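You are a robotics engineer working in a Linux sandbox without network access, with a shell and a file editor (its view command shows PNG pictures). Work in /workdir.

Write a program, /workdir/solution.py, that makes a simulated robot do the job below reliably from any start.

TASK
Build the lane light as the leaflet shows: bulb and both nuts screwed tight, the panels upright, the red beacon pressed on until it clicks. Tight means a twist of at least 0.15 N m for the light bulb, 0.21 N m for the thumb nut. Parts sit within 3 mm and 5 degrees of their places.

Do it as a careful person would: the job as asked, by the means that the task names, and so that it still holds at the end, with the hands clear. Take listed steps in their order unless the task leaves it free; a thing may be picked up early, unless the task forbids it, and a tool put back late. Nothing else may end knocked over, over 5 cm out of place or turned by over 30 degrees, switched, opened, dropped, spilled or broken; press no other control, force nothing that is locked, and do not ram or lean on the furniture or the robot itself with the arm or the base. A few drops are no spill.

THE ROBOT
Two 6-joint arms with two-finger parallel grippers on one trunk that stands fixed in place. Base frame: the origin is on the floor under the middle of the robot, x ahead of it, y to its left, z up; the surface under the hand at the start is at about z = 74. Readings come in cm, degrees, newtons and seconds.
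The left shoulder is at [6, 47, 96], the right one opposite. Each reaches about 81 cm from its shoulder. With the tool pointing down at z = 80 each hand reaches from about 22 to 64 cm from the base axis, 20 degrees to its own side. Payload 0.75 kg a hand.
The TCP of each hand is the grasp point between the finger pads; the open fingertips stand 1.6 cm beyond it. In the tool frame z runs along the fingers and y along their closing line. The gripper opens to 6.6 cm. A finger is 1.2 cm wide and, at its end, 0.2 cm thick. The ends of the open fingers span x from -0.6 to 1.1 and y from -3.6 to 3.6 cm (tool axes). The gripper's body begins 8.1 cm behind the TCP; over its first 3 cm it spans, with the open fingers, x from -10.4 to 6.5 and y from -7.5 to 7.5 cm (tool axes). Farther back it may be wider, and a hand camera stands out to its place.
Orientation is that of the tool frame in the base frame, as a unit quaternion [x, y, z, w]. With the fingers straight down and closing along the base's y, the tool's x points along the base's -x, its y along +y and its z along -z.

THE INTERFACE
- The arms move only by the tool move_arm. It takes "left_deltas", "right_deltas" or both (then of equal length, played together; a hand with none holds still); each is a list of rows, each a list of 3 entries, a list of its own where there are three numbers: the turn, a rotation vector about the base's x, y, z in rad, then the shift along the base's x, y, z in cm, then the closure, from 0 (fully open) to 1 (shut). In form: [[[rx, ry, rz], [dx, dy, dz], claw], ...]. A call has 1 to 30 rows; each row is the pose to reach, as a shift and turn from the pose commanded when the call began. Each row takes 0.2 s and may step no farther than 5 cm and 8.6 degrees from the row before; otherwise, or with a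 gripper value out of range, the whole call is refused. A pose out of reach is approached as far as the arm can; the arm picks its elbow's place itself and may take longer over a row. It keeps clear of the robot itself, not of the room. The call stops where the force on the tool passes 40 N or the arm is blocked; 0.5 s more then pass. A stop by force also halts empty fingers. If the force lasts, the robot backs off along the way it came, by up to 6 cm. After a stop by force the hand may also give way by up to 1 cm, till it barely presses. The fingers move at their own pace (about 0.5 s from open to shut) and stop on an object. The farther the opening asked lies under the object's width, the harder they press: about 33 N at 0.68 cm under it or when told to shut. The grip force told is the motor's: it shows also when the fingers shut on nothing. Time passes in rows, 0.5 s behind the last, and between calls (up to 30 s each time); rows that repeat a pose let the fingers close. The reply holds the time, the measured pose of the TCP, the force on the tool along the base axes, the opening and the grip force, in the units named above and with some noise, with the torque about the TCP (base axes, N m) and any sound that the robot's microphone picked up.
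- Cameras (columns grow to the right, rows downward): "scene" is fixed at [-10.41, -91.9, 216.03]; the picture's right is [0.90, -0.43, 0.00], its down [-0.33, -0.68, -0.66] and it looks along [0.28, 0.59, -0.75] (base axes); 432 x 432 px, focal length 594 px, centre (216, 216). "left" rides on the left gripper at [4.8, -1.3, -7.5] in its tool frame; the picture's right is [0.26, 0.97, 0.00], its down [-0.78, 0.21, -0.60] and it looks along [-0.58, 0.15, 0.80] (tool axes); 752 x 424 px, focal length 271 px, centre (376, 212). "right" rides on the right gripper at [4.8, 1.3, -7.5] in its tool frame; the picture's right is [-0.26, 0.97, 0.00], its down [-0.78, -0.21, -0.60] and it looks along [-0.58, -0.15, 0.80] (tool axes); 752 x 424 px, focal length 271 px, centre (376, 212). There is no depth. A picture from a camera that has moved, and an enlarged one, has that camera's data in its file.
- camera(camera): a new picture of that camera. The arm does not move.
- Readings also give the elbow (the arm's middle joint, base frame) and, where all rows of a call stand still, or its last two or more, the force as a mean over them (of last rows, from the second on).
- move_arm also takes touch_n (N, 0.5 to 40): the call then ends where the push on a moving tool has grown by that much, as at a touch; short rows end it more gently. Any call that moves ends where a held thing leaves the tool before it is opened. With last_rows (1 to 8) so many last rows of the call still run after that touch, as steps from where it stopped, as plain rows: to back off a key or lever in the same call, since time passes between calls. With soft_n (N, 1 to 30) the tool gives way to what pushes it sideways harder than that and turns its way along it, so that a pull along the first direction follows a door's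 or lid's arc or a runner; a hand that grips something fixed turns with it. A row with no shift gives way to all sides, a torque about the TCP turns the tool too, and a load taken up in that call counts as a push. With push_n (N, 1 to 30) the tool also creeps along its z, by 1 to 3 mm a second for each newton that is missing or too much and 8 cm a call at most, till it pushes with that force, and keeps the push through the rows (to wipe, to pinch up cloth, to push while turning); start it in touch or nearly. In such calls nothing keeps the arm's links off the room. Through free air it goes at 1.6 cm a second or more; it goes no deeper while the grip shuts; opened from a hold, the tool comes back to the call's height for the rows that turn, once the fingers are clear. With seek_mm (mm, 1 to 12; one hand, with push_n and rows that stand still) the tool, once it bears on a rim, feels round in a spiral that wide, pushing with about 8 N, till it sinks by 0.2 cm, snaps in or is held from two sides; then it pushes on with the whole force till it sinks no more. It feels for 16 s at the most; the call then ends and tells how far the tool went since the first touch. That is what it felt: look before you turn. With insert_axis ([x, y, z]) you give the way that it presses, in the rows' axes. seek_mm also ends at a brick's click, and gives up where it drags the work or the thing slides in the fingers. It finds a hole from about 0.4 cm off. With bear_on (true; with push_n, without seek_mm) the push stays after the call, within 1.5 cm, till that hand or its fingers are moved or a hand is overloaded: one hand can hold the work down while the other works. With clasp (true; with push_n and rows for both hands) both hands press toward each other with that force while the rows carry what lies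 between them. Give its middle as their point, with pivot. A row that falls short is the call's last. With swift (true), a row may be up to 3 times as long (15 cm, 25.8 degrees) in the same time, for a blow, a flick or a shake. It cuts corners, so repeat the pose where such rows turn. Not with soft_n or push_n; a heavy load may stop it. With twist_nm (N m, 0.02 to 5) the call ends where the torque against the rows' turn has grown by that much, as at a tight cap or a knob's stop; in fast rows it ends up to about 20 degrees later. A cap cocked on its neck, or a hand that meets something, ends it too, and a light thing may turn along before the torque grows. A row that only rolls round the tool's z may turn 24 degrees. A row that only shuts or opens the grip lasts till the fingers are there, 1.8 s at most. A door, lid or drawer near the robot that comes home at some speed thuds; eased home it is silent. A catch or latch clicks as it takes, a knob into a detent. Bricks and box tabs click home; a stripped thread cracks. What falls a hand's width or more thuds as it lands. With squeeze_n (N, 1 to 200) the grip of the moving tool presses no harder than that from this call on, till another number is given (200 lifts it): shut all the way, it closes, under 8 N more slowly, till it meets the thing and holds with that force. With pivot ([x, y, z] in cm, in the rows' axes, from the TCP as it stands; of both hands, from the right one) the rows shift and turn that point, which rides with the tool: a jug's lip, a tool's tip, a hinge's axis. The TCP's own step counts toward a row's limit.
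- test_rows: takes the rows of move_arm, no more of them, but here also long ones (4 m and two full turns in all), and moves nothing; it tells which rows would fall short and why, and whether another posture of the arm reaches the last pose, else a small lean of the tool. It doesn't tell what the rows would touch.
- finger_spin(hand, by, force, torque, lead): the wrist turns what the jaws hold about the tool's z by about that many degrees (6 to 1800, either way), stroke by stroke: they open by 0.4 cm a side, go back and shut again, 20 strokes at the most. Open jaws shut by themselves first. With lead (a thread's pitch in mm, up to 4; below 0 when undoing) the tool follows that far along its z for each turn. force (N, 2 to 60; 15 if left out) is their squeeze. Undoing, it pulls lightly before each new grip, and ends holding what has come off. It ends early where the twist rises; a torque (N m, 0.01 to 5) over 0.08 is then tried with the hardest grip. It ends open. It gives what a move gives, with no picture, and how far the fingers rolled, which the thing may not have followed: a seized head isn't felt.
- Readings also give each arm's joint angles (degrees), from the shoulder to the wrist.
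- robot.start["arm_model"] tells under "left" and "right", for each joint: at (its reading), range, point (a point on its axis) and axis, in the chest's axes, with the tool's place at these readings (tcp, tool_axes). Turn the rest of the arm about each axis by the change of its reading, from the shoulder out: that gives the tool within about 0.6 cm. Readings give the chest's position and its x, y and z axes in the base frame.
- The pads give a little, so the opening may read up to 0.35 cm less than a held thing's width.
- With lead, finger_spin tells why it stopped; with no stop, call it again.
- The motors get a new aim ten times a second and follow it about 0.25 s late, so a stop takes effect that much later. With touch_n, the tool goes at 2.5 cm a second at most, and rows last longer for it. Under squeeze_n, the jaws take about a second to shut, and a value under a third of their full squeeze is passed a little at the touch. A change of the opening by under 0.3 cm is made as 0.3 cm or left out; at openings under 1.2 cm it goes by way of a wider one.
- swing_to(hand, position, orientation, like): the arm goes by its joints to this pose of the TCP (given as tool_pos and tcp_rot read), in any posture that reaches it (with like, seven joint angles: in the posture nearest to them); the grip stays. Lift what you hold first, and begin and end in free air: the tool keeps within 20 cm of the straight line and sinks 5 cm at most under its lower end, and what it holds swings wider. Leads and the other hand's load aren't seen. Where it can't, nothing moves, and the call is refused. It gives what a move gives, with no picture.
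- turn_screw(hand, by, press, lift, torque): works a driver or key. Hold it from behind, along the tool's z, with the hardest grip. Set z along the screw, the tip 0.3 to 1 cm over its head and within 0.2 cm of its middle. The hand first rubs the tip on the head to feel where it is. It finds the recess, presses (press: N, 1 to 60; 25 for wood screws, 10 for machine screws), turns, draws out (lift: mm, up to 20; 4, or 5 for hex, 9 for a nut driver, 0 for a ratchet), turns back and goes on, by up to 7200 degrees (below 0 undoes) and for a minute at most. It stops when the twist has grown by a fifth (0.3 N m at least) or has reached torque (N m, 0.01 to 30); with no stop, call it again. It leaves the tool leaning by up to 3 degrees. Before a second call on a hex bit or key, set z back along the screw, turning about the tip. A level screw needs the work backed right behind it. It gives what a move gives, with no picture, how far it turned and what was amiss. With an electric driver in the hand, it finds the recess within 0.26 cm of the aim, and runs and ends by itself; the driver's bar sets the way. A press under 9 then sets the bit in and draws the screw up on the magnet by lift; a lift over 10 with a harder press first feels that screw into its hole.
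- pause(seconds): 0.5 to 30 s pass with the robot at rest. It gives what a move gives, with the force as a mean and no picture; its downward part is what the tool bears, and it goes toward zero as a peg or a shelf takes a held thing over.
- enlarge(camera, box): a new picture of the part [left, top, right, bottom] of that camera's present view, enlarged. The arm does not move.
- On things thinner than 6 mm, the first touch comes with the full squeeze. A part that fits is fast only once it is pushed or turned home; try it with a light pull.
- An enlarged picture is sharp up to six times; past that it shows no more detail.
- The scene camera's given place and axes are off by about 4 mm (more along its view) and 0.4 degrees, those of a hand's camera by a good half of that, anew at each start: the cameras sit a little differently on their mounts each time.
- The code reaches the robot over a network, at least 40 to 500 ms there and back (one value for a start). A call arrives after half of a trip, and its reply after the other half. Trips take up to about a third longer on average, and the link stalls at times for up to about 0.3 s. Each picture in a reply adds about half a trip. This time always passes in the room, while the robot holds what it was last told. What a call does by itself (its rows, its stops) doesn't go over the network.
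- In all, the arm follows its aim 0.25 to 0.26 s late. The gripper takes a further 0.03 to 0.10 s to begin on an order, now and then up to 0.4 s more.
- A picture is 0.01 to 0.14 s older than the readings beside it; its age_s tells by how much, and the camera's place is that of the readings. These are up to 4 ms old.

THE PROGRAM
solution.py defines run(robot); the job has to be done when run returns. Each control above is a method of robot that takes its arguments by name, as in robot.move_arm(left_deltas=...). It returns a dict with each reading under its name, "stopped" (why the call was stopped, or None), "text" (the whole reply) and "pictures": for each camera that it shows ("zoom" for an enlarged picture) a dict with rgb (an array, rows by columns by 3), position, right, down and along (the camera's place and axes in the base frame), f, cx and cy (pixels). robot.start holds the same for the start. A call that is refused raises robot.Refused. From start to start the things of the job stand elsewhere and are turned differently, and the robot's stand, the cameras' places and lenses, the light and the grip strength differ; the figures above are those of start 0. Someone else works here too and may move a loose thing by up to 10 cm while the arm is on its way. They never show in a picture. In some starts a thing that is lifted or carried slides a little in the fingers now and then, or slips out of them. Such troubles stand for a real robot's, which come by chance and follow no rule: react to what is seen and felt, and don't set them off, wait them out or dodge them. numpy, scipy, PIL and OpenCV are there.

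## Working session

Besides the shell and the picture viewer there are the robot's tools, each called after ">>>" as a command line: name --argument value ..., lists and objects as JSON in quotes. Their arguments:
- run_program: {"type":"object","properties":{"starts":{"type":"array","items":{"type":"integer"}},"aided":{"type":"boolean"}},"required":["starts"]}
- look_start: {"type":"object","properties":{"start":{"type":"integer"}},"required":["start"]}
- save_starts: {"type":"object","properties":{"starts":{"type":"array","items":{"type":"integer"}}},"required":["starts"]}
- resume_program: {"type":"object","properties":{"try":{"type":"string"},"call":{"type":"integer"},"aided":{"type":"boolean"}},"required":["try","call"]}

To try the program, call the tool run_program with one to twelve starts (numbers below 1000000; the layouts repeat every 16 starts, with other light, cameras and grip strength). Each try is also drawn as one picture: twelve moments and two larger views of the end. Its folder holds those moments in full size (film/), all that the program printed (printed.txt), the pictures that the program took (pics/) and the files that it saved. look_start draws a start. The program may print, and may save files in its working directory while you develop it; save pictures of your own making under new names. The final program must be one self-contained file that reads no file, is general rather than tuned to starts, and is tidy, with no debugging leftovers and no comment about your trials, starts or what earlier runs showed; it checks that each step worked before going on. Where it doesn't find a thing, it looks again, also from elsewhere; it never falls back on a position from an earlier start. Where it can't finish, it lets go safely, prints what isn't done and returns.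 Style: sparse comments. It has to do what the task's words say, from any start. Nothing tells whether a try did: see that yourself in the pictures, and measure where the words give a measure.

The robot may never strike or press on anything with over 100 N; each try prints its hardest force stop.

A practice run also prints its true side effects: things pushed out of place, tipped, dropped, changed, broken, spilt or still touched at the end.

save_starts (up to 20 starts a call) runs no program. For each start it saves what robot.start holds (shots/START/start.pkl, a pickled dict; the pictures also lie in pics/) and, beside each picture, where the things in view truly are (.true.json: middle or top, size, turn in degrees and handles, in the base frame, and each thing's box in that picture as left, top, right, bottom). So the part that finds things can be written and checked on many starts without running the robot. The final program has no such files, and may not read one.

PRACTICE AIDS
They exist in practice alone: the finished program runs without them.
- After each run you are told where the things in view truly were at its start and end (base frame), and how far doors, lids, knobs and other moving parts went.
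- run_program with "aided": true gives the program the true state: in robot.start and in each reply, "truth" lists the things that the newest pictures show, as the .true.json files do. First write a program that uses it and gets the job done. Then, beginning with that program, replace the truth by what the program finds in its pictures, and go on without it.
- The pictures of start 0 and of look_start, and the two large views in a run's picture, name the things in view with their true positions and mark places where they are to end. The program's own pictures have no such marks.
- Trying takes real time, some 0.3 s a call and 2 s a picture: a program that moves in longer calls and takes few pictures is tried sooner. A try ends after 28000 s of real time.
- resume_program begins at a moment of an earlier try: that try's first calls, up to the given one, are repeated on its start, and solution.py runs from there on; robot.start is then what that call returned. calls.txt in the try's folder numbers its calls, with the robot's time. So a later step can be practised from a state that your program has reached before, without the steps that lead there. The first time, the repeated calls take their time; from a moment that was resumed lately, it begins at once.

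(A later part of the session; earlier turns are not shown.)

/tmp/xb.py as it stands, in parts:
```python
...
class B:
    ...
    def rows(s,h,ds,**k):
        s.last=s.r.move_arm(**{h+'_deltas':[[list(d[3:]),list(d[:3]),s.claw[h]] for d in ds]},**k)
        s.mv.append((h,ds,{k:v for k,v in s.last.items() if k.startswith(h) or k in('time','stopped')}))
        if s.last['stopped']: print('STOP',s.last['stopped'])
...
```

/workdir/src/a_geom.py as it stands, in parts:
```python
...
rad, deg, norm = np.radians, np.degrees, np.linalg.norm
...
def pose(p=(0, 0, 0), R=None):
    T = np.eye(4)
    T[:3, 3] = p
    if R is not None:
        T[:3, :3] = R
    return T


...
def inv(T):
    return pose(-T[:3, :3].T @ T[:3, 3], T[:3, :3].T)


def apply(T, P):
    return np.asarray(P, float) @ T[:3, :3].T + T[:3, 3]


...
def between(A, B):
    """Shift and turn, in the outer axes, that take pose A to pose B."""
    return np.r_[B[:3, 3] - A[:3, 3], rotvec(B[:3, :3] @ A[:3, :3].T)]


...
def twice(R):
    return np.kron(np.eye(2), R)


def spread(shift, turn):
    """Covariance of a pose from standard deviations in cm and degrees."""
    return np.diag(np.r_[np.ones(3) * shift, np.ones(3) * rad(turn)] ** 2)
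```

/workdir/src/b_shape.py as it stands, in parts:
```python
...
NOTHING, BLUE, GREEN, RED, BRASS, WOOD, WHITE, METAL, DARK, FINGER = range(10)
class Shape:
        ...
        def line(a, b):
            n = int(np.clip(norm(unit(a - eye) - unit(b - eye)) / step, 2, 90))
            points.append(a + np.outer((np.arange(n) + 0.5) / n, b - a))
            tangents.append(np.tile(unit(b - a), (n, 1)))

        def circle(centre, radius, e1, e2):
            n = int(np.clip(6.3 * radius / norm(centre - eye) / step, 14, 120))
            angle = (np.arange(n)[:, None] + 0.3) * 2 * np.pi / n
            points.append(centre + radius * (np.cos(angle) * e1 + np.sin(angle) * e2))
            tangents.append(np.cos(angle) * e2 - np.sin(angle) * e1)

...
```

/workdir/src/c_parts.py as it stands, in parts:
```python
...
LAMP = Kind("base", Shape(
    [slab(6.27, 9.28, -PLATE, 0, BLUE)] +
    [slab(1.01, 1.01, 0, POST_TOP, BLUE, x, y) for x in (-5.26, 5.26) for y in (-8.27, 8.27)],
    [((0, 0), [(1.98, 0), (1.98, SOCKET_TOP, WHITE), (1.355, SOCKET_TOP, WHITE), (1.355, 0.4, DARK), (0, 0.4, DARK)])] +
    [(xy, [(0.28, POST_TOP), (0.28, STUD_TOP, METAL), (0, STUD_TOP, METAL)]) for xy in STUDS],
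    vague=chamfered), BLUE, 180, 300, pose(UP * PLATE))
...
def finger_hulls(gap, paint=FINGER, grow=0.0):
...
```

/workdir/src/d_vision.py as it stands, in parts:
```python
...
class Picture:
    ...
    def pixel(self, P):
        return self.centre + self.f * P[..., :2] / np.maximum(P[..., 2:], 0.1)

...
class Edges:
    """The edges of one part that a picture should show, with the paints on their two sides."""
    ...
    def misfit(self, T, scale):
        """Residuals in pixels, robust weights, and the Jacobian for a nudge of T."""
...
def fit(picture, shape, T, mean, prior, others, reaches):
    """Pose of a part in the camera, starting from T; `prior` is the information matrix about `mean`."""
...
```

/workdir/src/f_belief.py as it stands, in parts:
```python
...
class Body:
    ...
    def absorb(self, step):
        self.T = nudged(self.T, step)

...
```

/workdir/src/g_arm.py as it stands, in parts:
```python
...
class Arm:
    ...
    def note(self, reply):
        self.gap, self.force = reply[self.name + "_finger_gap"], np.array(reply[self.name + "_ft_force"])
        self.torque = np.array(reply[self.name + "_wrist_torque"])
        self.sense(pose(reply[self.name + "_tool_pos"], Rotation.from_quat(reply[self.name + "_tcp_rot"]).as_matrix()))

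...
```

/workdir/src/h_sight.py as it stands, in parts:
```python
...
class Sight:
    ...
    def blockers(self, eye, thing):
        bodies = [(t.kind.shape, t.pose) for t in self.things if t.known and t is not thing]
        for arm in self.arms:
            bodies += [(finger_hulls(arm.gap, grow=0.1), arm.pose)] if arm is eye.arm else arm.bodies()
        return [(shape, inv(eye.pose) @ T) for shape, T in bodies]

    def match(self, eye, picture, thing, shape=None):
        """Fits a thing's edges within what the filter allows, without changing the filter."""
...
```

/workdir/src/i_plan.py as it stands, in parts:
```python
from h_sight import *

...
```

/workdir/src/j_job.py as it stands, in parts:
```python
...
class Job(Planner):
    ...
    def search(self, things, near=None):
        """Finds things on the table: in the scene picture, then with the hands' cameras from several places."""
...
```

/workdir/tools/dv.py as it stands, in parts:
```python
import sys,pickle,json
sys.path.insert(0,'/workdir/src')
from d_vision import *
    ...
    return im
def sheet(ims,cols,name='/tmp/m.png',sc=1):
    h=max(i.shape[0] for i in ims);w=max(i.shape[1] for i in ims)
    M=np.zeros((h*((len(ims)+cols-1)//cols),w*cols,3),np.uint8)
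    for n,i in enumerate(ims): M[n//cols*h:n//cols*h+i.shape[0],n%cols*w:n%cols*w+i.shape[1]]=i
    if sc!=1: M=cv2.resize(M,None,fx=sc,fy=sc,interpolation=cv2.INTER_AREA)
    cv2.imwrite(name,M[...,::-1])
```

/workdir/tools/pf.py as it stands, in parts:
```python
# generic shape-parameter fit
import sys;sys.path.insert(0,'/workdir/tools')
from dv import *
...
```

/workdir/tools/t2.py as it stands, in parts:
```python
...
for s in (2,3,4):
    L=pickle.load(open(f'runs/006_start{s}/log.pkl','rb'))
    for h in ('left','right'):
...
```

>>> run_program --starts '[0,15]'

```text
start 0: the program ran to its end; ended at 41 s after 34 calls; force stops 0; side effects: none; picture: runs/008_start0/film.png
truly, at the start (base frame, cm): side panel middle [34.2, 38.7, 79.9], turned -53.0 degrees; number panel middle [41.4, 44.1, 79.9], turned -53.0 degrees; side panel middle [37.8, 41.4, 79.9], turned -53.0 degrees; number panel middle [45.0, 46.8, 79.9], turned -53.0 degrees; lamp roof middle [56.2, -8.2, 75.2], turned 134.0 degrees; light bulb middle [58.8, 18.1, 75.9], turned -13.0 degrees; thumb nut middle [39.4, -7.3, 74.7], turned 132.0 degrees; thumb nut middle [32.7, 27.3, 74.7], turned 72.0 degrees; red beacon middle [47.1, -25.9, 76.4], turned 114.0 degrees; bulb holder middle [33.0, 0.0, 75.0], turned -90.0 degrees; panel rack middle [39.8, 42.9, 75.0], turned -53.0 degrees
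truly, at the end (base frame, cm): side panel middle [34.2, 38.7, 79.9], turned -53.0 degrees; number panel middle [41.4, 44.1, 79.9], turned -53.0 degrees; side panel middle [37.8, 41.4, 79.9], turned -53.0 degrees; number panel middle [45.0, 46.8, 79.9], turned -53.0 degrees; lamp roof middle [56.2, -8.2, 75.2], turned 134.0 degrees; light bulb middle [58.8, 18.1, 75.9], turned -13.0 degrees; thumb nut middle [39.4, -7.3, 74.7], turned 132.0 degrees; thumb nut middle [32.7, 27.3, 74.7], turned 72.0 degrees; red beacon middle [47.1, -25.9, 76.4], turned 114.0 degrees; panel rack middle [39.8, 42.9, 75.0], turned -53.0 degrees
[34] lamp [46.35 19.77 75.85] -179.37

start 15: the program ran to its end; ended at 80 s after 54 calls; force stops 0; side effects: none; picture: runs/008_start15/film.png
truly, at the start (base frame, cm): side panel middle [44.1, 38.8, 79.9], turned -61.0 degrees; number panel middle [52.0, 43.2, 79.9], turned -61.0 degrees; side panel middle [48.0, 41.0, 79.9], turned -61.0 degrees; number panel middle [55.9, 45.3, 79.9], turned -61.0 degrees; lamp roof middle [66.7, -16.5, 75.2], turned 83.0 degrees; light bulb middle [65.2, 10.4, 75.9], turned 26.0 degrees; thumb nut middle [46.0, 5.0, 74.7], turned -148.0 degrees; thumb nut middle [33.6, -30.2, 74.7], turned -79.0 degrees; red beacon middle [46.7, -21.2, 76.4], turned -143.0 degrees; bulb holder middle [38.0, 0.0, 75.0], turned -90.0 degrees
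truly, at the end (base frame, cm): side panel middle [44.1, 38.8, 79.9], turned -61.0 degrees; number panel middle [52.0, 43.2, 79.9], turned -61.0 degrees; side panel middle [48.0, 41.0, 79.9], turned -61.0 degrees; number panel middle [55.9, 45.3, 79.9], turned -61.0 degrees; lamp roof middle [66.7, -16.5, 75.2], turned 83.0 degrees; light bulb middle [65.2, 10.4, 75.9], turned 26.0 degrees; thumb nut middle [46.0, 5.0, 74.7], turned -148.0 degrees; thumb nut middle [33.6, -30.2, 74.7], turned -79.0 degrees; red beacon middle [46.7, -21.2, 76.4], turned -143.0 degrees; panel rack middle [50.2, 42.2, 75.0], turned -61.0 degrees
[45] did not find the panel rack, thumb nut
[54] lamp [51.43 18.82 75.08] -0.04
```

```bash
cd /workdir; cat runs/008_start0/log.txt runs/008_start15/log.txt; cat > tools/v.py <<'E'
#!/usr/bin/env python3
# usage: v.py run n n n ... (overlay if present, else raw picture); env C=cols S=scale
import sys,glob,os,cv2,numpy as np
d=glob.glob('/workdir/runs/'+sys.argv[1].replace('/','*_start'))[-1];ims=[]
ns=[]
for a in sys.argv[2:]:
    if '-' in a: x,y=map(int,a.split('-'));ns+=[str(i) for i in range(x,y+1)]
    else: ns.append(a)
for n in ns:
    raw=n.endswith('r');n=int(n.rstrip('r'))
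    f=([] if raw else glob.glob(f'{d}/v{n:04d}_*.jpg')) or glob.glob(f'{d}/pics/{n:03d}_*.png')
    if not f: continue
    im=cv2.imread(f[0]);cv2.putText(im,os.path.basename(f[0]),(4,14),0,.5,(255,0,255),1);ims.append(im)
W=int(os.environ.get('W',1940));sc=float(os.environ.get('S',1));rows=[[]]
for im in ims:
    im=cv2.resize(im,None,fx=sc,fy=sc,interpolation=cv2.INTER_AREA if sc<1 else cv2.INTER_CUBIC)
    if sum(i.shape[1] for i in rows[-1])+im.shape[1]>W: rows.append([])
    rows[-1].append(im)
h=max(i.shape[0] for r in rows for i in r);M=np.zeros((h*len(rows),max(sum(i.shape[1] for i in r) for r in rows),3),np.uint8)
for k,r in enumerate(rows):
    x=0
    for i in r: M[k*h:k*h+i.shape[0],x:x+i.shape[1]]=i;x+=i.shape[1]
cv2.imwrite('/tmp/m.png',M)
E
chmod +x tools/v.py; ls runs/008_start0/pics | grep png | tr '\n' ' '; S=0.7 tools/v.py 008/0 1-34
```

```text
[15]   find scene base True 1 pics 0.9s [46.27 21.09 75.  ] -179.78
[16]   find scene panel rack True 1 pics 1.0s [38.98 43.73 74.  ] -52.86
[17]   find scene bulb holder True 1 pics 0.6s [32.51  1.   74.  ] 90.00
[18]   find scene roof True 1 pics 0.6s [55.58 -7.3  74.  ] 44.05
[19]   find scene beacon True 1 pics 0.2s [ 46.57 -24.89  74.  ] -0.00
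[22]   find scene bulb True 3 pics 2.0s [57.73 20.5  76.25] 101.62
[23]   find scene thumb nut True 1 pics 0.2s [38.74 -6.48 74.  ] -0.00
[24]   find scene thumb nut True 1 pics 0.2s [31.94 27.94 74.  ] -0.00
[24] left mount [-0.27  0.05  0.26  0.02 -0.05 -0.03]
[27]     see left base ok 99/130 [-1.59 -0.19 -0.97  0.39  0.84 -2.6 ] 0.2s
[27]     see left roof NO 0/70 [ 0.  0.  0. -0.  0.  0.] 0.0s
[27]     see left bulb holder NO 0/0 [0. 0. 0. 0. 0. 0.] 0.0s
[28]     see left base ok 168/236 [ 0.01 -0.16 -0.17  0.4  -0.   -0.16] 0.0s
[28] [-0.76 -0.17 -0.35  0.91 -0.5   1.85  0.   -0.03 -0.09 -0.01  0.    0.   -0.03 -0.   -0.    0.01 -0.01  0.02]
[28] right mount [-0.33  0.05  0.18 -0.02 -0.05 -0.03]
[31]     see right base ok 87/99 [-1.92  2.56  4.36  1.93 -2.01  3.29] 0.2s
[31]     see right roof ok 74/96 [-0.31 -0.83 -0.55 -0.02  0.41 -0.17] 0.0s
[31]     see right bulb holder NO 8/33 [ 0.07  0.   -0.11  0.01 -0.12  0.08] 0.0s
[32]     see right base ok 304/319 [-0.18 -0.47  0.4   0.24  0.3   0.7 ] 0.0s
[32] [ 0.07 -0.26  0.6  -2.59 -2.39  2.54  0.   -0.01  0.17  0.05 -0.02  0.    0.   -0.    0.   -0.04 -0.04  0.03]
[33]     see scene base NO 127/266 [ 0.02  0.09 -0.1  -0.05 -0.05 -0.13] 0.0s
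[34]     see scene side panel ok 31/32 [ 0.04 -0.06  0.1  -0.79  0.92 -0.15] 0.1s
[34]     see scene side panel ok 46/47 [ 0.05  0.1  -0.07 -0.84  0.95  0.05] 0.1s
[34]     see scene number panel ok 20/20 [ 0.07  0.1  -0.12 -0.52  0.72 -0.26] 0.1s
[34]     see scene number panel ok 62/67 [ 0.23  0.29 -0.46  0.6  -0.68 -0.31] 0.1s
[34] lamp [46.35 19.77 75.85] -179.37
[34] end: sim 39.80 real 43.54 cpu 7.69
[15]   find scene base True 1 pics 1.0s [51.52 18.24 75.  ] -0.11
[17]   find scene panel rack False 2 pics 1.6s  
[18]   find scene bulb holder True 1 pics 0.6s [37.69  0.81 74.  ] -0.21
[20]   find scene roof False 2 pics 1.0s  
[20]   find scene beacon False 0 pics 0.0s  
[26]   find scene bulb False 6 pics 4.2s  
[27]   find scene thumb nut True 1 pics 0.2s [45.61  5.78 74.  ] -0.00
[27]   find scene thumb nut False 0 pics 0.0s  
[28]   find left panel rack False 0 pics 0.0s  
[29]   find left roof True 1 pics 0.8s [ 65.52 -15.63  74.  ] 172.17
[30]   find left beacon True 1 pics 0.2s [ 45.67 -19.86  74.  ] -0.02
[36]   find left bulb False 6 pics 3.7s  
[37]   find left thumb nut False 1 pics 0.0s  
[40]   find right panel rack False 2 pics 2.5s  
[44]   find right bulb True 4 pics 3.0s [61.4   4.55 76.25] -147.66
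[45]   find right thumb nut False 1 pics 0.1s  
[45] did not find the panel rack, thumb nut
[45] left mount [-0.02  0.01  0.01 -0.    0.02  0.01]
[48]     see left base ok 126/137 [-1.07  1.36  1.11  0.11  0.05 -0.62] 0.2s
[48]     see left roof ok 62/70 [-0.18  0.32 -0.05  0.05  0.08 -0.  ] 0.0s
[48]     see left bulb holder NO 0/26 [-0. -0. -0.  0.  0. -0.] 0.0s
[49]     see left base ok 239/249 [-0.06  0.17  0.34 -0.    0.08 -0.06] 0.0s
[49] [ 0.76  0.44  0.09 -0.86 -1.11  0.36  0.    0.08  0.03  0.01 -0.01  0.    0.03  0.01 -0.   -0.   -0.05  0.02]
[49] right mount [-0.1   0.14  0.44 -0.16  0.27  0.29]
[52]     see right base ok 81/105 [-1.64 -0.8  -1.33 -1.76 -1.18  1.71] 0.2s
[52]     see right roof NO 0/37 [0. 0. 0. 0. 0. 0.] 0.1s
[52]     see right bulb holder NO 0/0 [0. 0. 0. 0. 0. 0.] 0.0s
[53]     see right base ok 262/287 [-0.08  0.71 -0.45 -0.66  1.54 -0.43] 0.0s
[53] [-1.25  0.41  0.4   2.19 -0.97 -2.56  0.    0.08  0.1  -0.11  0.01  0.   -0.05 -0.01 -0.03  0.21 -0.04 -0.05]
[54]     see scene base ok 244/257 [-0.14  0.21 -0.15  0.11 -0.   -0.01] 0.0s
[54] lamp [51.43 18.82 75.08] -0.04
[54] end: sim 78.00 real 90.21 cpu 20.70
000_left.png 000_right.png 000_scene.png 002_zoom.png 004_zoom.png 009_zoom.png 011_zoom.png 016_scene.png 017_zoom.png 018_zoom.png 019_zoom.png 020_zoom.png 021_zoom.png 022_zoom.png 023_zoom.png 025_zoom.png 026_zoom.png 027_zoom.png 031_left.png 032_zoom.png 036_right.png 037_zoom.png 038_zoom.png 039_zoom.png 
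```

View /tmp/m.png

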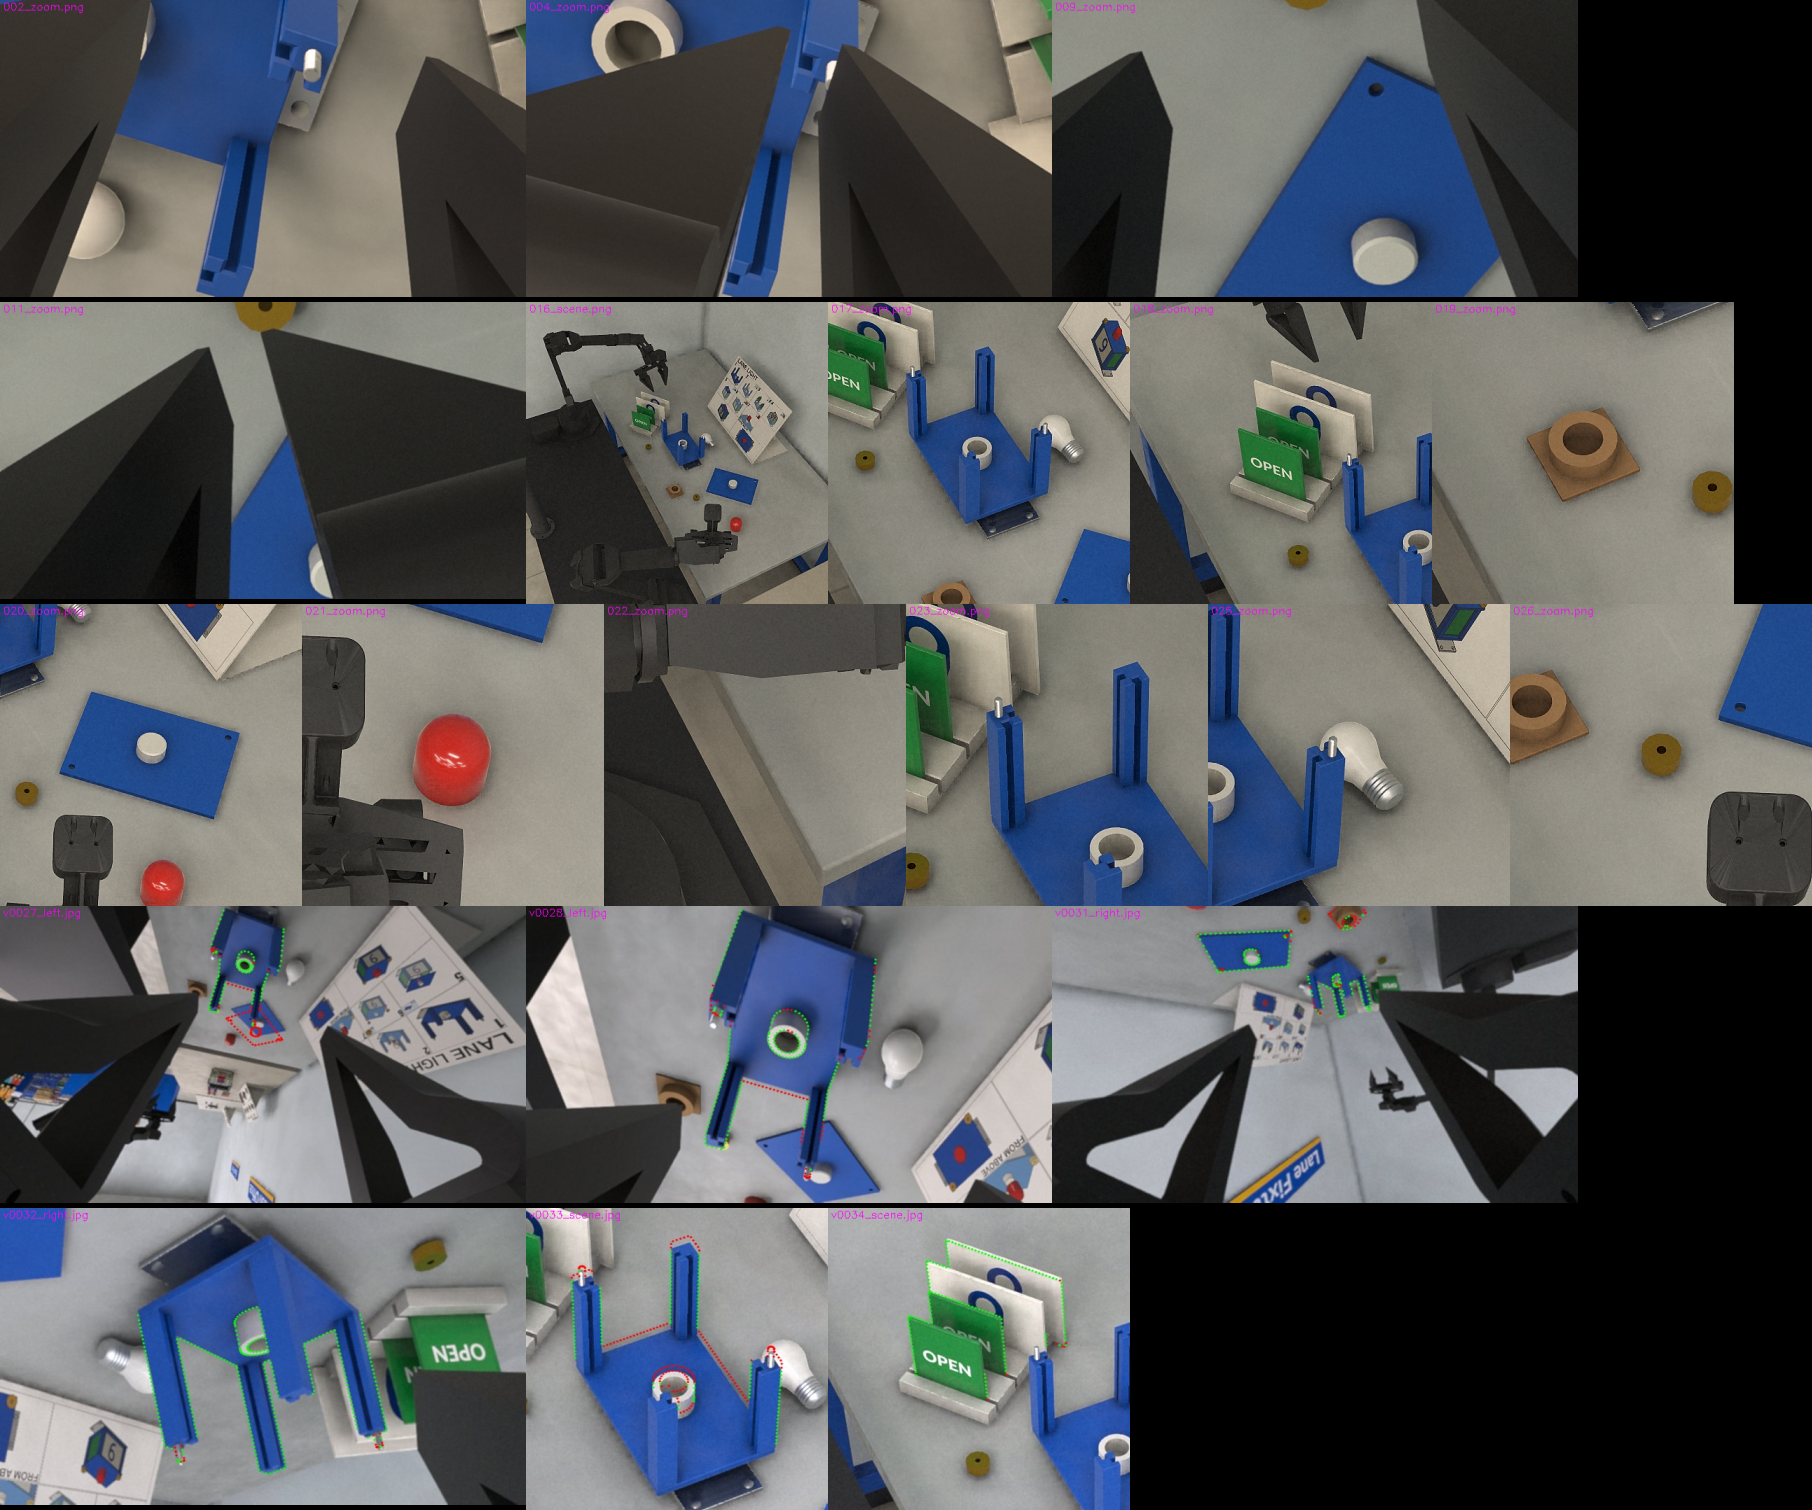

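```bash
cd /workdir && df -h . | tail -1; du -sh runs; cat > tools/rp.py <<'E'
import sys,pickle,json,glob,os,time
sys.path.insert(0,'/workdir/src')
exec('from '+sorted(os.path.basename(f)[:-3] for f in glob.glob('/workdir/src/?_*.py'))[-1]+' import *')
np.set_printoptions(precision=2,suppress=True,linewidth=200)
def six(d): return np.r_[d[:3], deg(d[3:])]
def sheet(ims,cols,name='/tmp/m.png',sc=1):
    h=max(i.shape[0] for i in ims);w=max(i.shape[1] for i in ims)
    M=np.zeros((h*((len(ims)+cols-1)//cols),w*cols,3),np.uint8)
    for n,i in enumerate(ims): M[n//cols*h:n//cols*h+i.shape[0],n%cols*w:n%cols*w+i.shape[1]]=i
    if sc!=1: M=cv2.resize(M,None,fx=sc,fy=sc,interpolation=cv2.INTER_AREA)
    cv2.imwrite(name,M[...,::-1])
def overlay(pic, shape, T, others=(), im=None):
    if im is None: im = np.clip(pic.rgb * 1.25, 0, 255).astype(np.uint8).copy()
    e = Edges(pic, shape, T, others)
    if len(e.points) > 3:
        e.search(T, 3); r, w, _ = e.misfit(T, 1)
        for uv, a, b in zip(e.uv, r, w):
            cv2.circle(im, tuple(((uv - .5) * 16).astype(int).tolist()), 16, (0, 255, 0) if abs(a) < 1.3 and b > .02 else (255, 0, 0), -1, cv2.LINE_AA, 4)
    return im
def wire(pic,bodies,im,col=(255,255,0)):
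    for shape,T in bodies:
        for m,h in zip(shape.middles,shape.halves):
            C=np.array(list(itertools.product((-1,1),repeat=3)));P=apply(T,m+h*C)
            if P[:,2].min()<2: continue
            uv=pic.pixel(P)
            for i in range(8):
                for k in range(i):
                    if (C[i]!=C[k]).sum()==1: cv2.line(im,tuple(uv[i].astype(int).tolist()),tuple(uv[k].astype(int).tolist()),col,1,cv2.LINE_AA)
    return im
class Run:
    def __init__(s,name):
        s.d=glob.glob('/workdir/runs/'+name.replace('/','*_start'))[-1]
        s.log,s.states,s.start=pickle.load(open(s.d+'/log.pkl','rb'))
        fs=sorted((f for f in glob.glob(s.d+'/pics/*.png') if not os.path.basename(f).startswith('000_')),key=lambda f:int(os.path.basename(f).split('_')[0]))
        ns=[l[0] for l in s.log if l[1] in('camera','enlarge')]
        assert len(fs)>=len(ns),(len(fs),len(ns))
        s.files=dict(zip(ns,fs[len(fs)-len(ns):]));s.calls={l[0]:l for l in s.log}
    def data(s,n):
        f=s.files[n];p={k:np.array(v) for k,v in json.load(open(f[:-3]+'json')).items()};p['rgb']=cv2.imread(f)[...,::-1].copy();return p
    def at(s,n):
        j=Job(s);st=s.states[max(k for k in s.states if k<=n)]
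        N=len(st['P']);j.belief.P=st['P'].astype(float)
        for a,(q,e,gap,T,g) in zip(j.arms,st['arms']): a.q,a.errors,a.gap,a.eye.T,a.eye.gains=q,e,gap,T,g;a.absorb(0)
        j.scene.T,j.scene.gains=st['scene']
        for t,(k,f,p,T) in zip(j.things,st['things']): t.known,t.fitted,t.parent,t.T=k,f,None if p is None else j.belief.members[p],T
        eye={'scene':j.scene,'left':j.arms[0].eye,'right':j.arms[1].eye}[s.calls[n][2]['camera']]
        return j,eye,Picture(s.data(n),eye.gains)
E
cat > /tmp/t.py <<'E'
import sys;sys.path.insert(0,'/workdir/tools')
from rp import *
R=Run('008/0');ims=[]
for n in (27,28):
    j,eye,p=R.at(n);o=j.blockers(eye,j.lamp)
    f=j.match(eye,p,j.lamp);print(f.count,f.shown,six(np.sqrt(np.diag(f.evidence[1]))))
    g=fit(p,LAMP.shape,f.T,f.T,np.eye(6)*.1,o,(14,10,6,4,2.5));print(g.count,g.shown,six(twice(eye.pose[:3,:3])@between(f.T,g.T)))
    ims.append(overlay(p,LAMP.shape,g.T,o))
for s in ('008/0','008/15'):
  R=Run(s)
  j=Job(R)
  for n,a in ((2,0),(4,0),(8,1),(10,1)):
    n=[k for k in R.files][[2,4,8,10].index(n)]
    arm=j.arms[a];p=Picture(R.data(n),arm.eye.gains);gap=R.calls[n-1][3][arm.name+'_finger_gap'];T=inv(arm.eye.mount)
    f=fit(p,finger_hulls(gap,DARK),T,T,np.linalg.inv(spread(.15,.2)),(),(24,16,10,6,4,2.5));print(s,n,gap,f.count,f.shown,six(between(arm.eye.mount,inv(f.T))))
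    ims.append(overlay(p,finger_hulls(gap,DARK),f.T))
sheet(ims,4,sc=.62)
for k,M in pickle.load(open('tools/mounts.pkl','rb')).items(): print(k,six(between(j.arms[k[1]=='right'].eye.mount,M)))
E
python3 /tmp/t.py
```

```text
/dev/vda        252G  1.9G   80G   3% /
462M	runs
99 130 [1.89 1.81 1.18 1.66 1.82 2.23]
107 128 [ 0.03  0.2   0.1   3.2  -0.41 -0.32]
168 236 [0.08 0.16 0.34 0.52 0.31 0.46]
208 237 [ 0.01  0.27  0.24  3.36 -0.19 -0.07]
008/0 2 3.0 135 147 [-0.27  0.05  0.27  0.02 -0.02 -0.01]
008/0 4 0.59 192 231 [-0.19  0.03  0.05  0.08 -0.01 -0.1 ]
008/0 8 3.0 141 144 [-0.33  0.05  0.18 -0.    0.   -0.04]
008/0 10 0.59 217 219 [-0.32  0.05  0.15 -0.05 -0.06 -0.02]
008/15 2 3.0 39 189 [ 0.01 -0.13 -0.06 -0.08  0.03  0.03]
008/15 4 0.6 79 240 [-0.07  0.1  -0.22  0.02  0.01  0.02]
008/15 8 3.0 161 175 [-0.11  0.16  0.44 -0.15  0.24  0.49]
008/15 10 0.6 224 226 [-0.04  0.11  0.31 -0.32  0.24 -0.  ]
(2, 'left') [-0.4  -0.    0.16 -0.05  0.13  0.26]
(2, 'right') [ 0.12  0.09 -0.07  0.09  0.11 -0.08]
(3, 'left') [ 0.19  0.14 -0.02 -0.08  0.18 -0.07]
(3, 'right') [-0.09  0.22 -0.01  0.21  0.2  -0.16]
(4, 'left') [-0.18 -0.15 -0.   -0.    0.27  0.05]
(4, 'right') [ 0.23  0.22 -0.07 -0.08  0.27 -0.17]
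```

View /tmp/m.png

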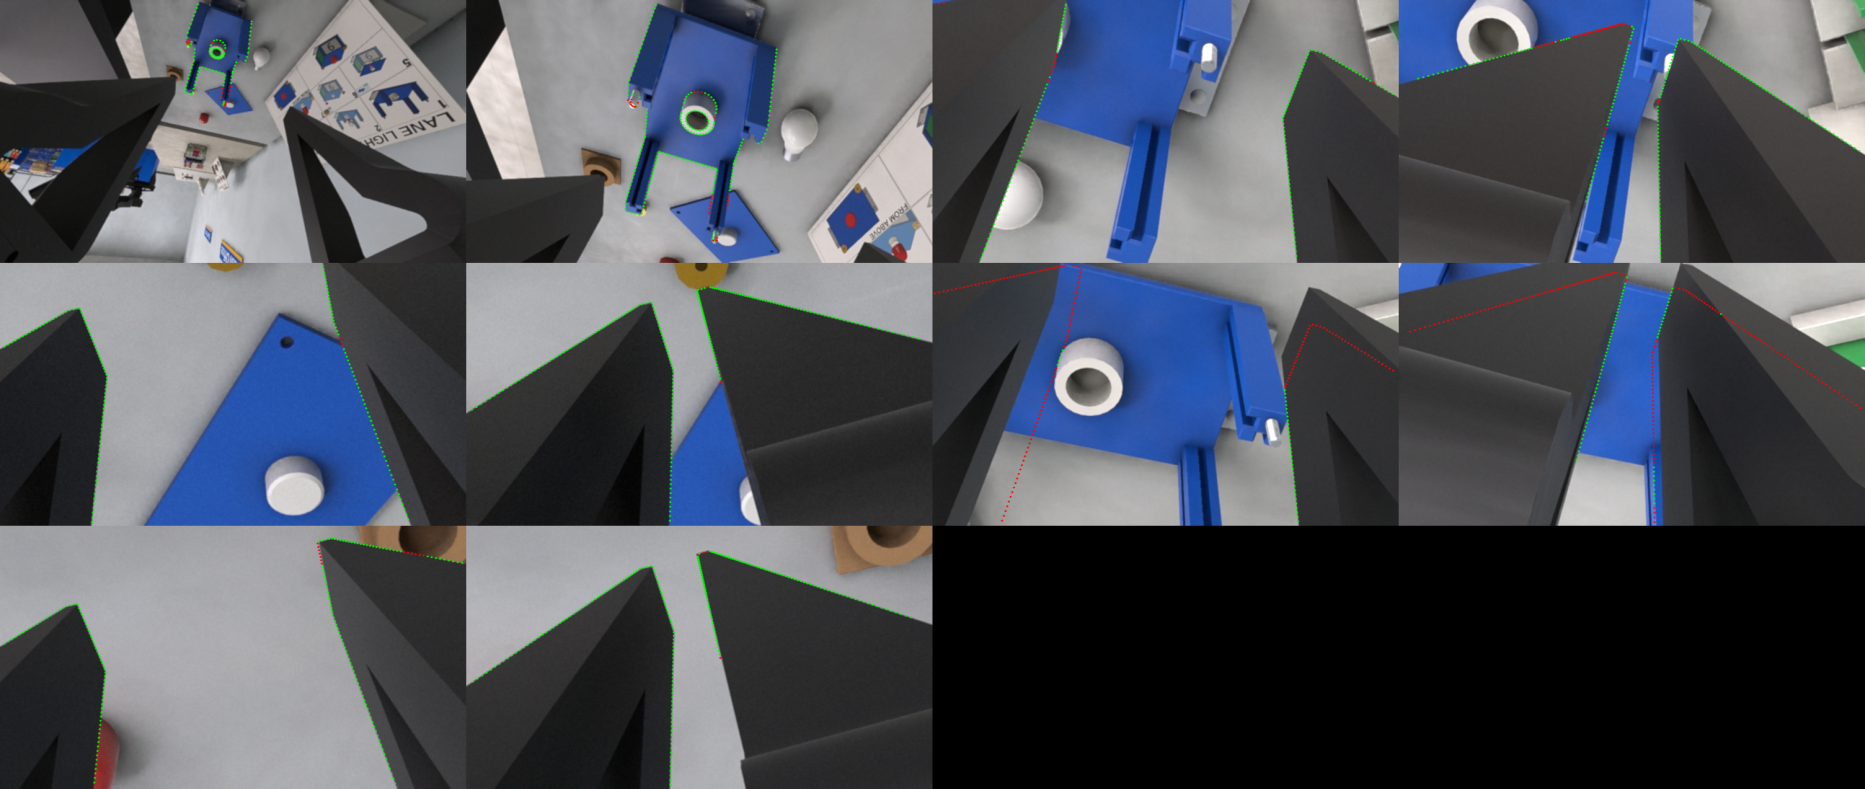

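```bash
cd /workdir && cat > tools/v.py <<'E'
#!/usr/bin/env python3
# usage: v.py run n a-b nr ... (overlay if present, else raw picture); env S=scale
import sys;sys.path.insert(0,'/workdir/tools')
from rp import *
R=Run(sys.argv[1]);d=R.d;ims=[];ns=[]
for a in sys.argv[2:]:
    if '-' in a: x,y=map(int,a.split('-'));ns+=[str(i) for i in range(x,y+1)]
    else: ns.append(a)
for n in ns:
    raw=n.endswith('r');n=int(n.rstrip('r'))
    if n not in R.files: continue
    f=([] if raw else glob.glob(f'{d}/v{n:04d}_*.jpg')) or [R.files[n]]
    im=cv2.imread(f[0]);cv2.putText(im,f"{n} {R.calls[n][2]['camera']}",(4,18),0,.7,(255,0,255),2);ims.append(im)
W=int(os.environ.get('W',1940));sc=float(os.environ.get('S',1));rows=[[]]
for im in ims:
    im=cv2.resize(im,None,fx=sc,fy=sc,interpolation=cv2.INTER_AREA if sc<1 else cv2.INTER_CUBIC)
    if sum(i.shape[1] for i in rows[-1])+im.shape[1]>W: rows.append([])
    rows[-1].append(im)
h=max(i.shape[0] for r in rows for i in r);M=np.zeros((h*len(rows),max(sum(i.shape[1] for i in r) for r in rows),3),np.uint8)
for k,r in enumerate(rows):
    x=0
    for i in r: M[k*h:k*h+i.shape[0],x:x+i.shape[1]]=i;x+=i.shape[1]
cv2.imwrite('/tmp/m.png',M)
E
S=0.6 tools/v.py 008/15 13-45
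```

```text
(no output)
```

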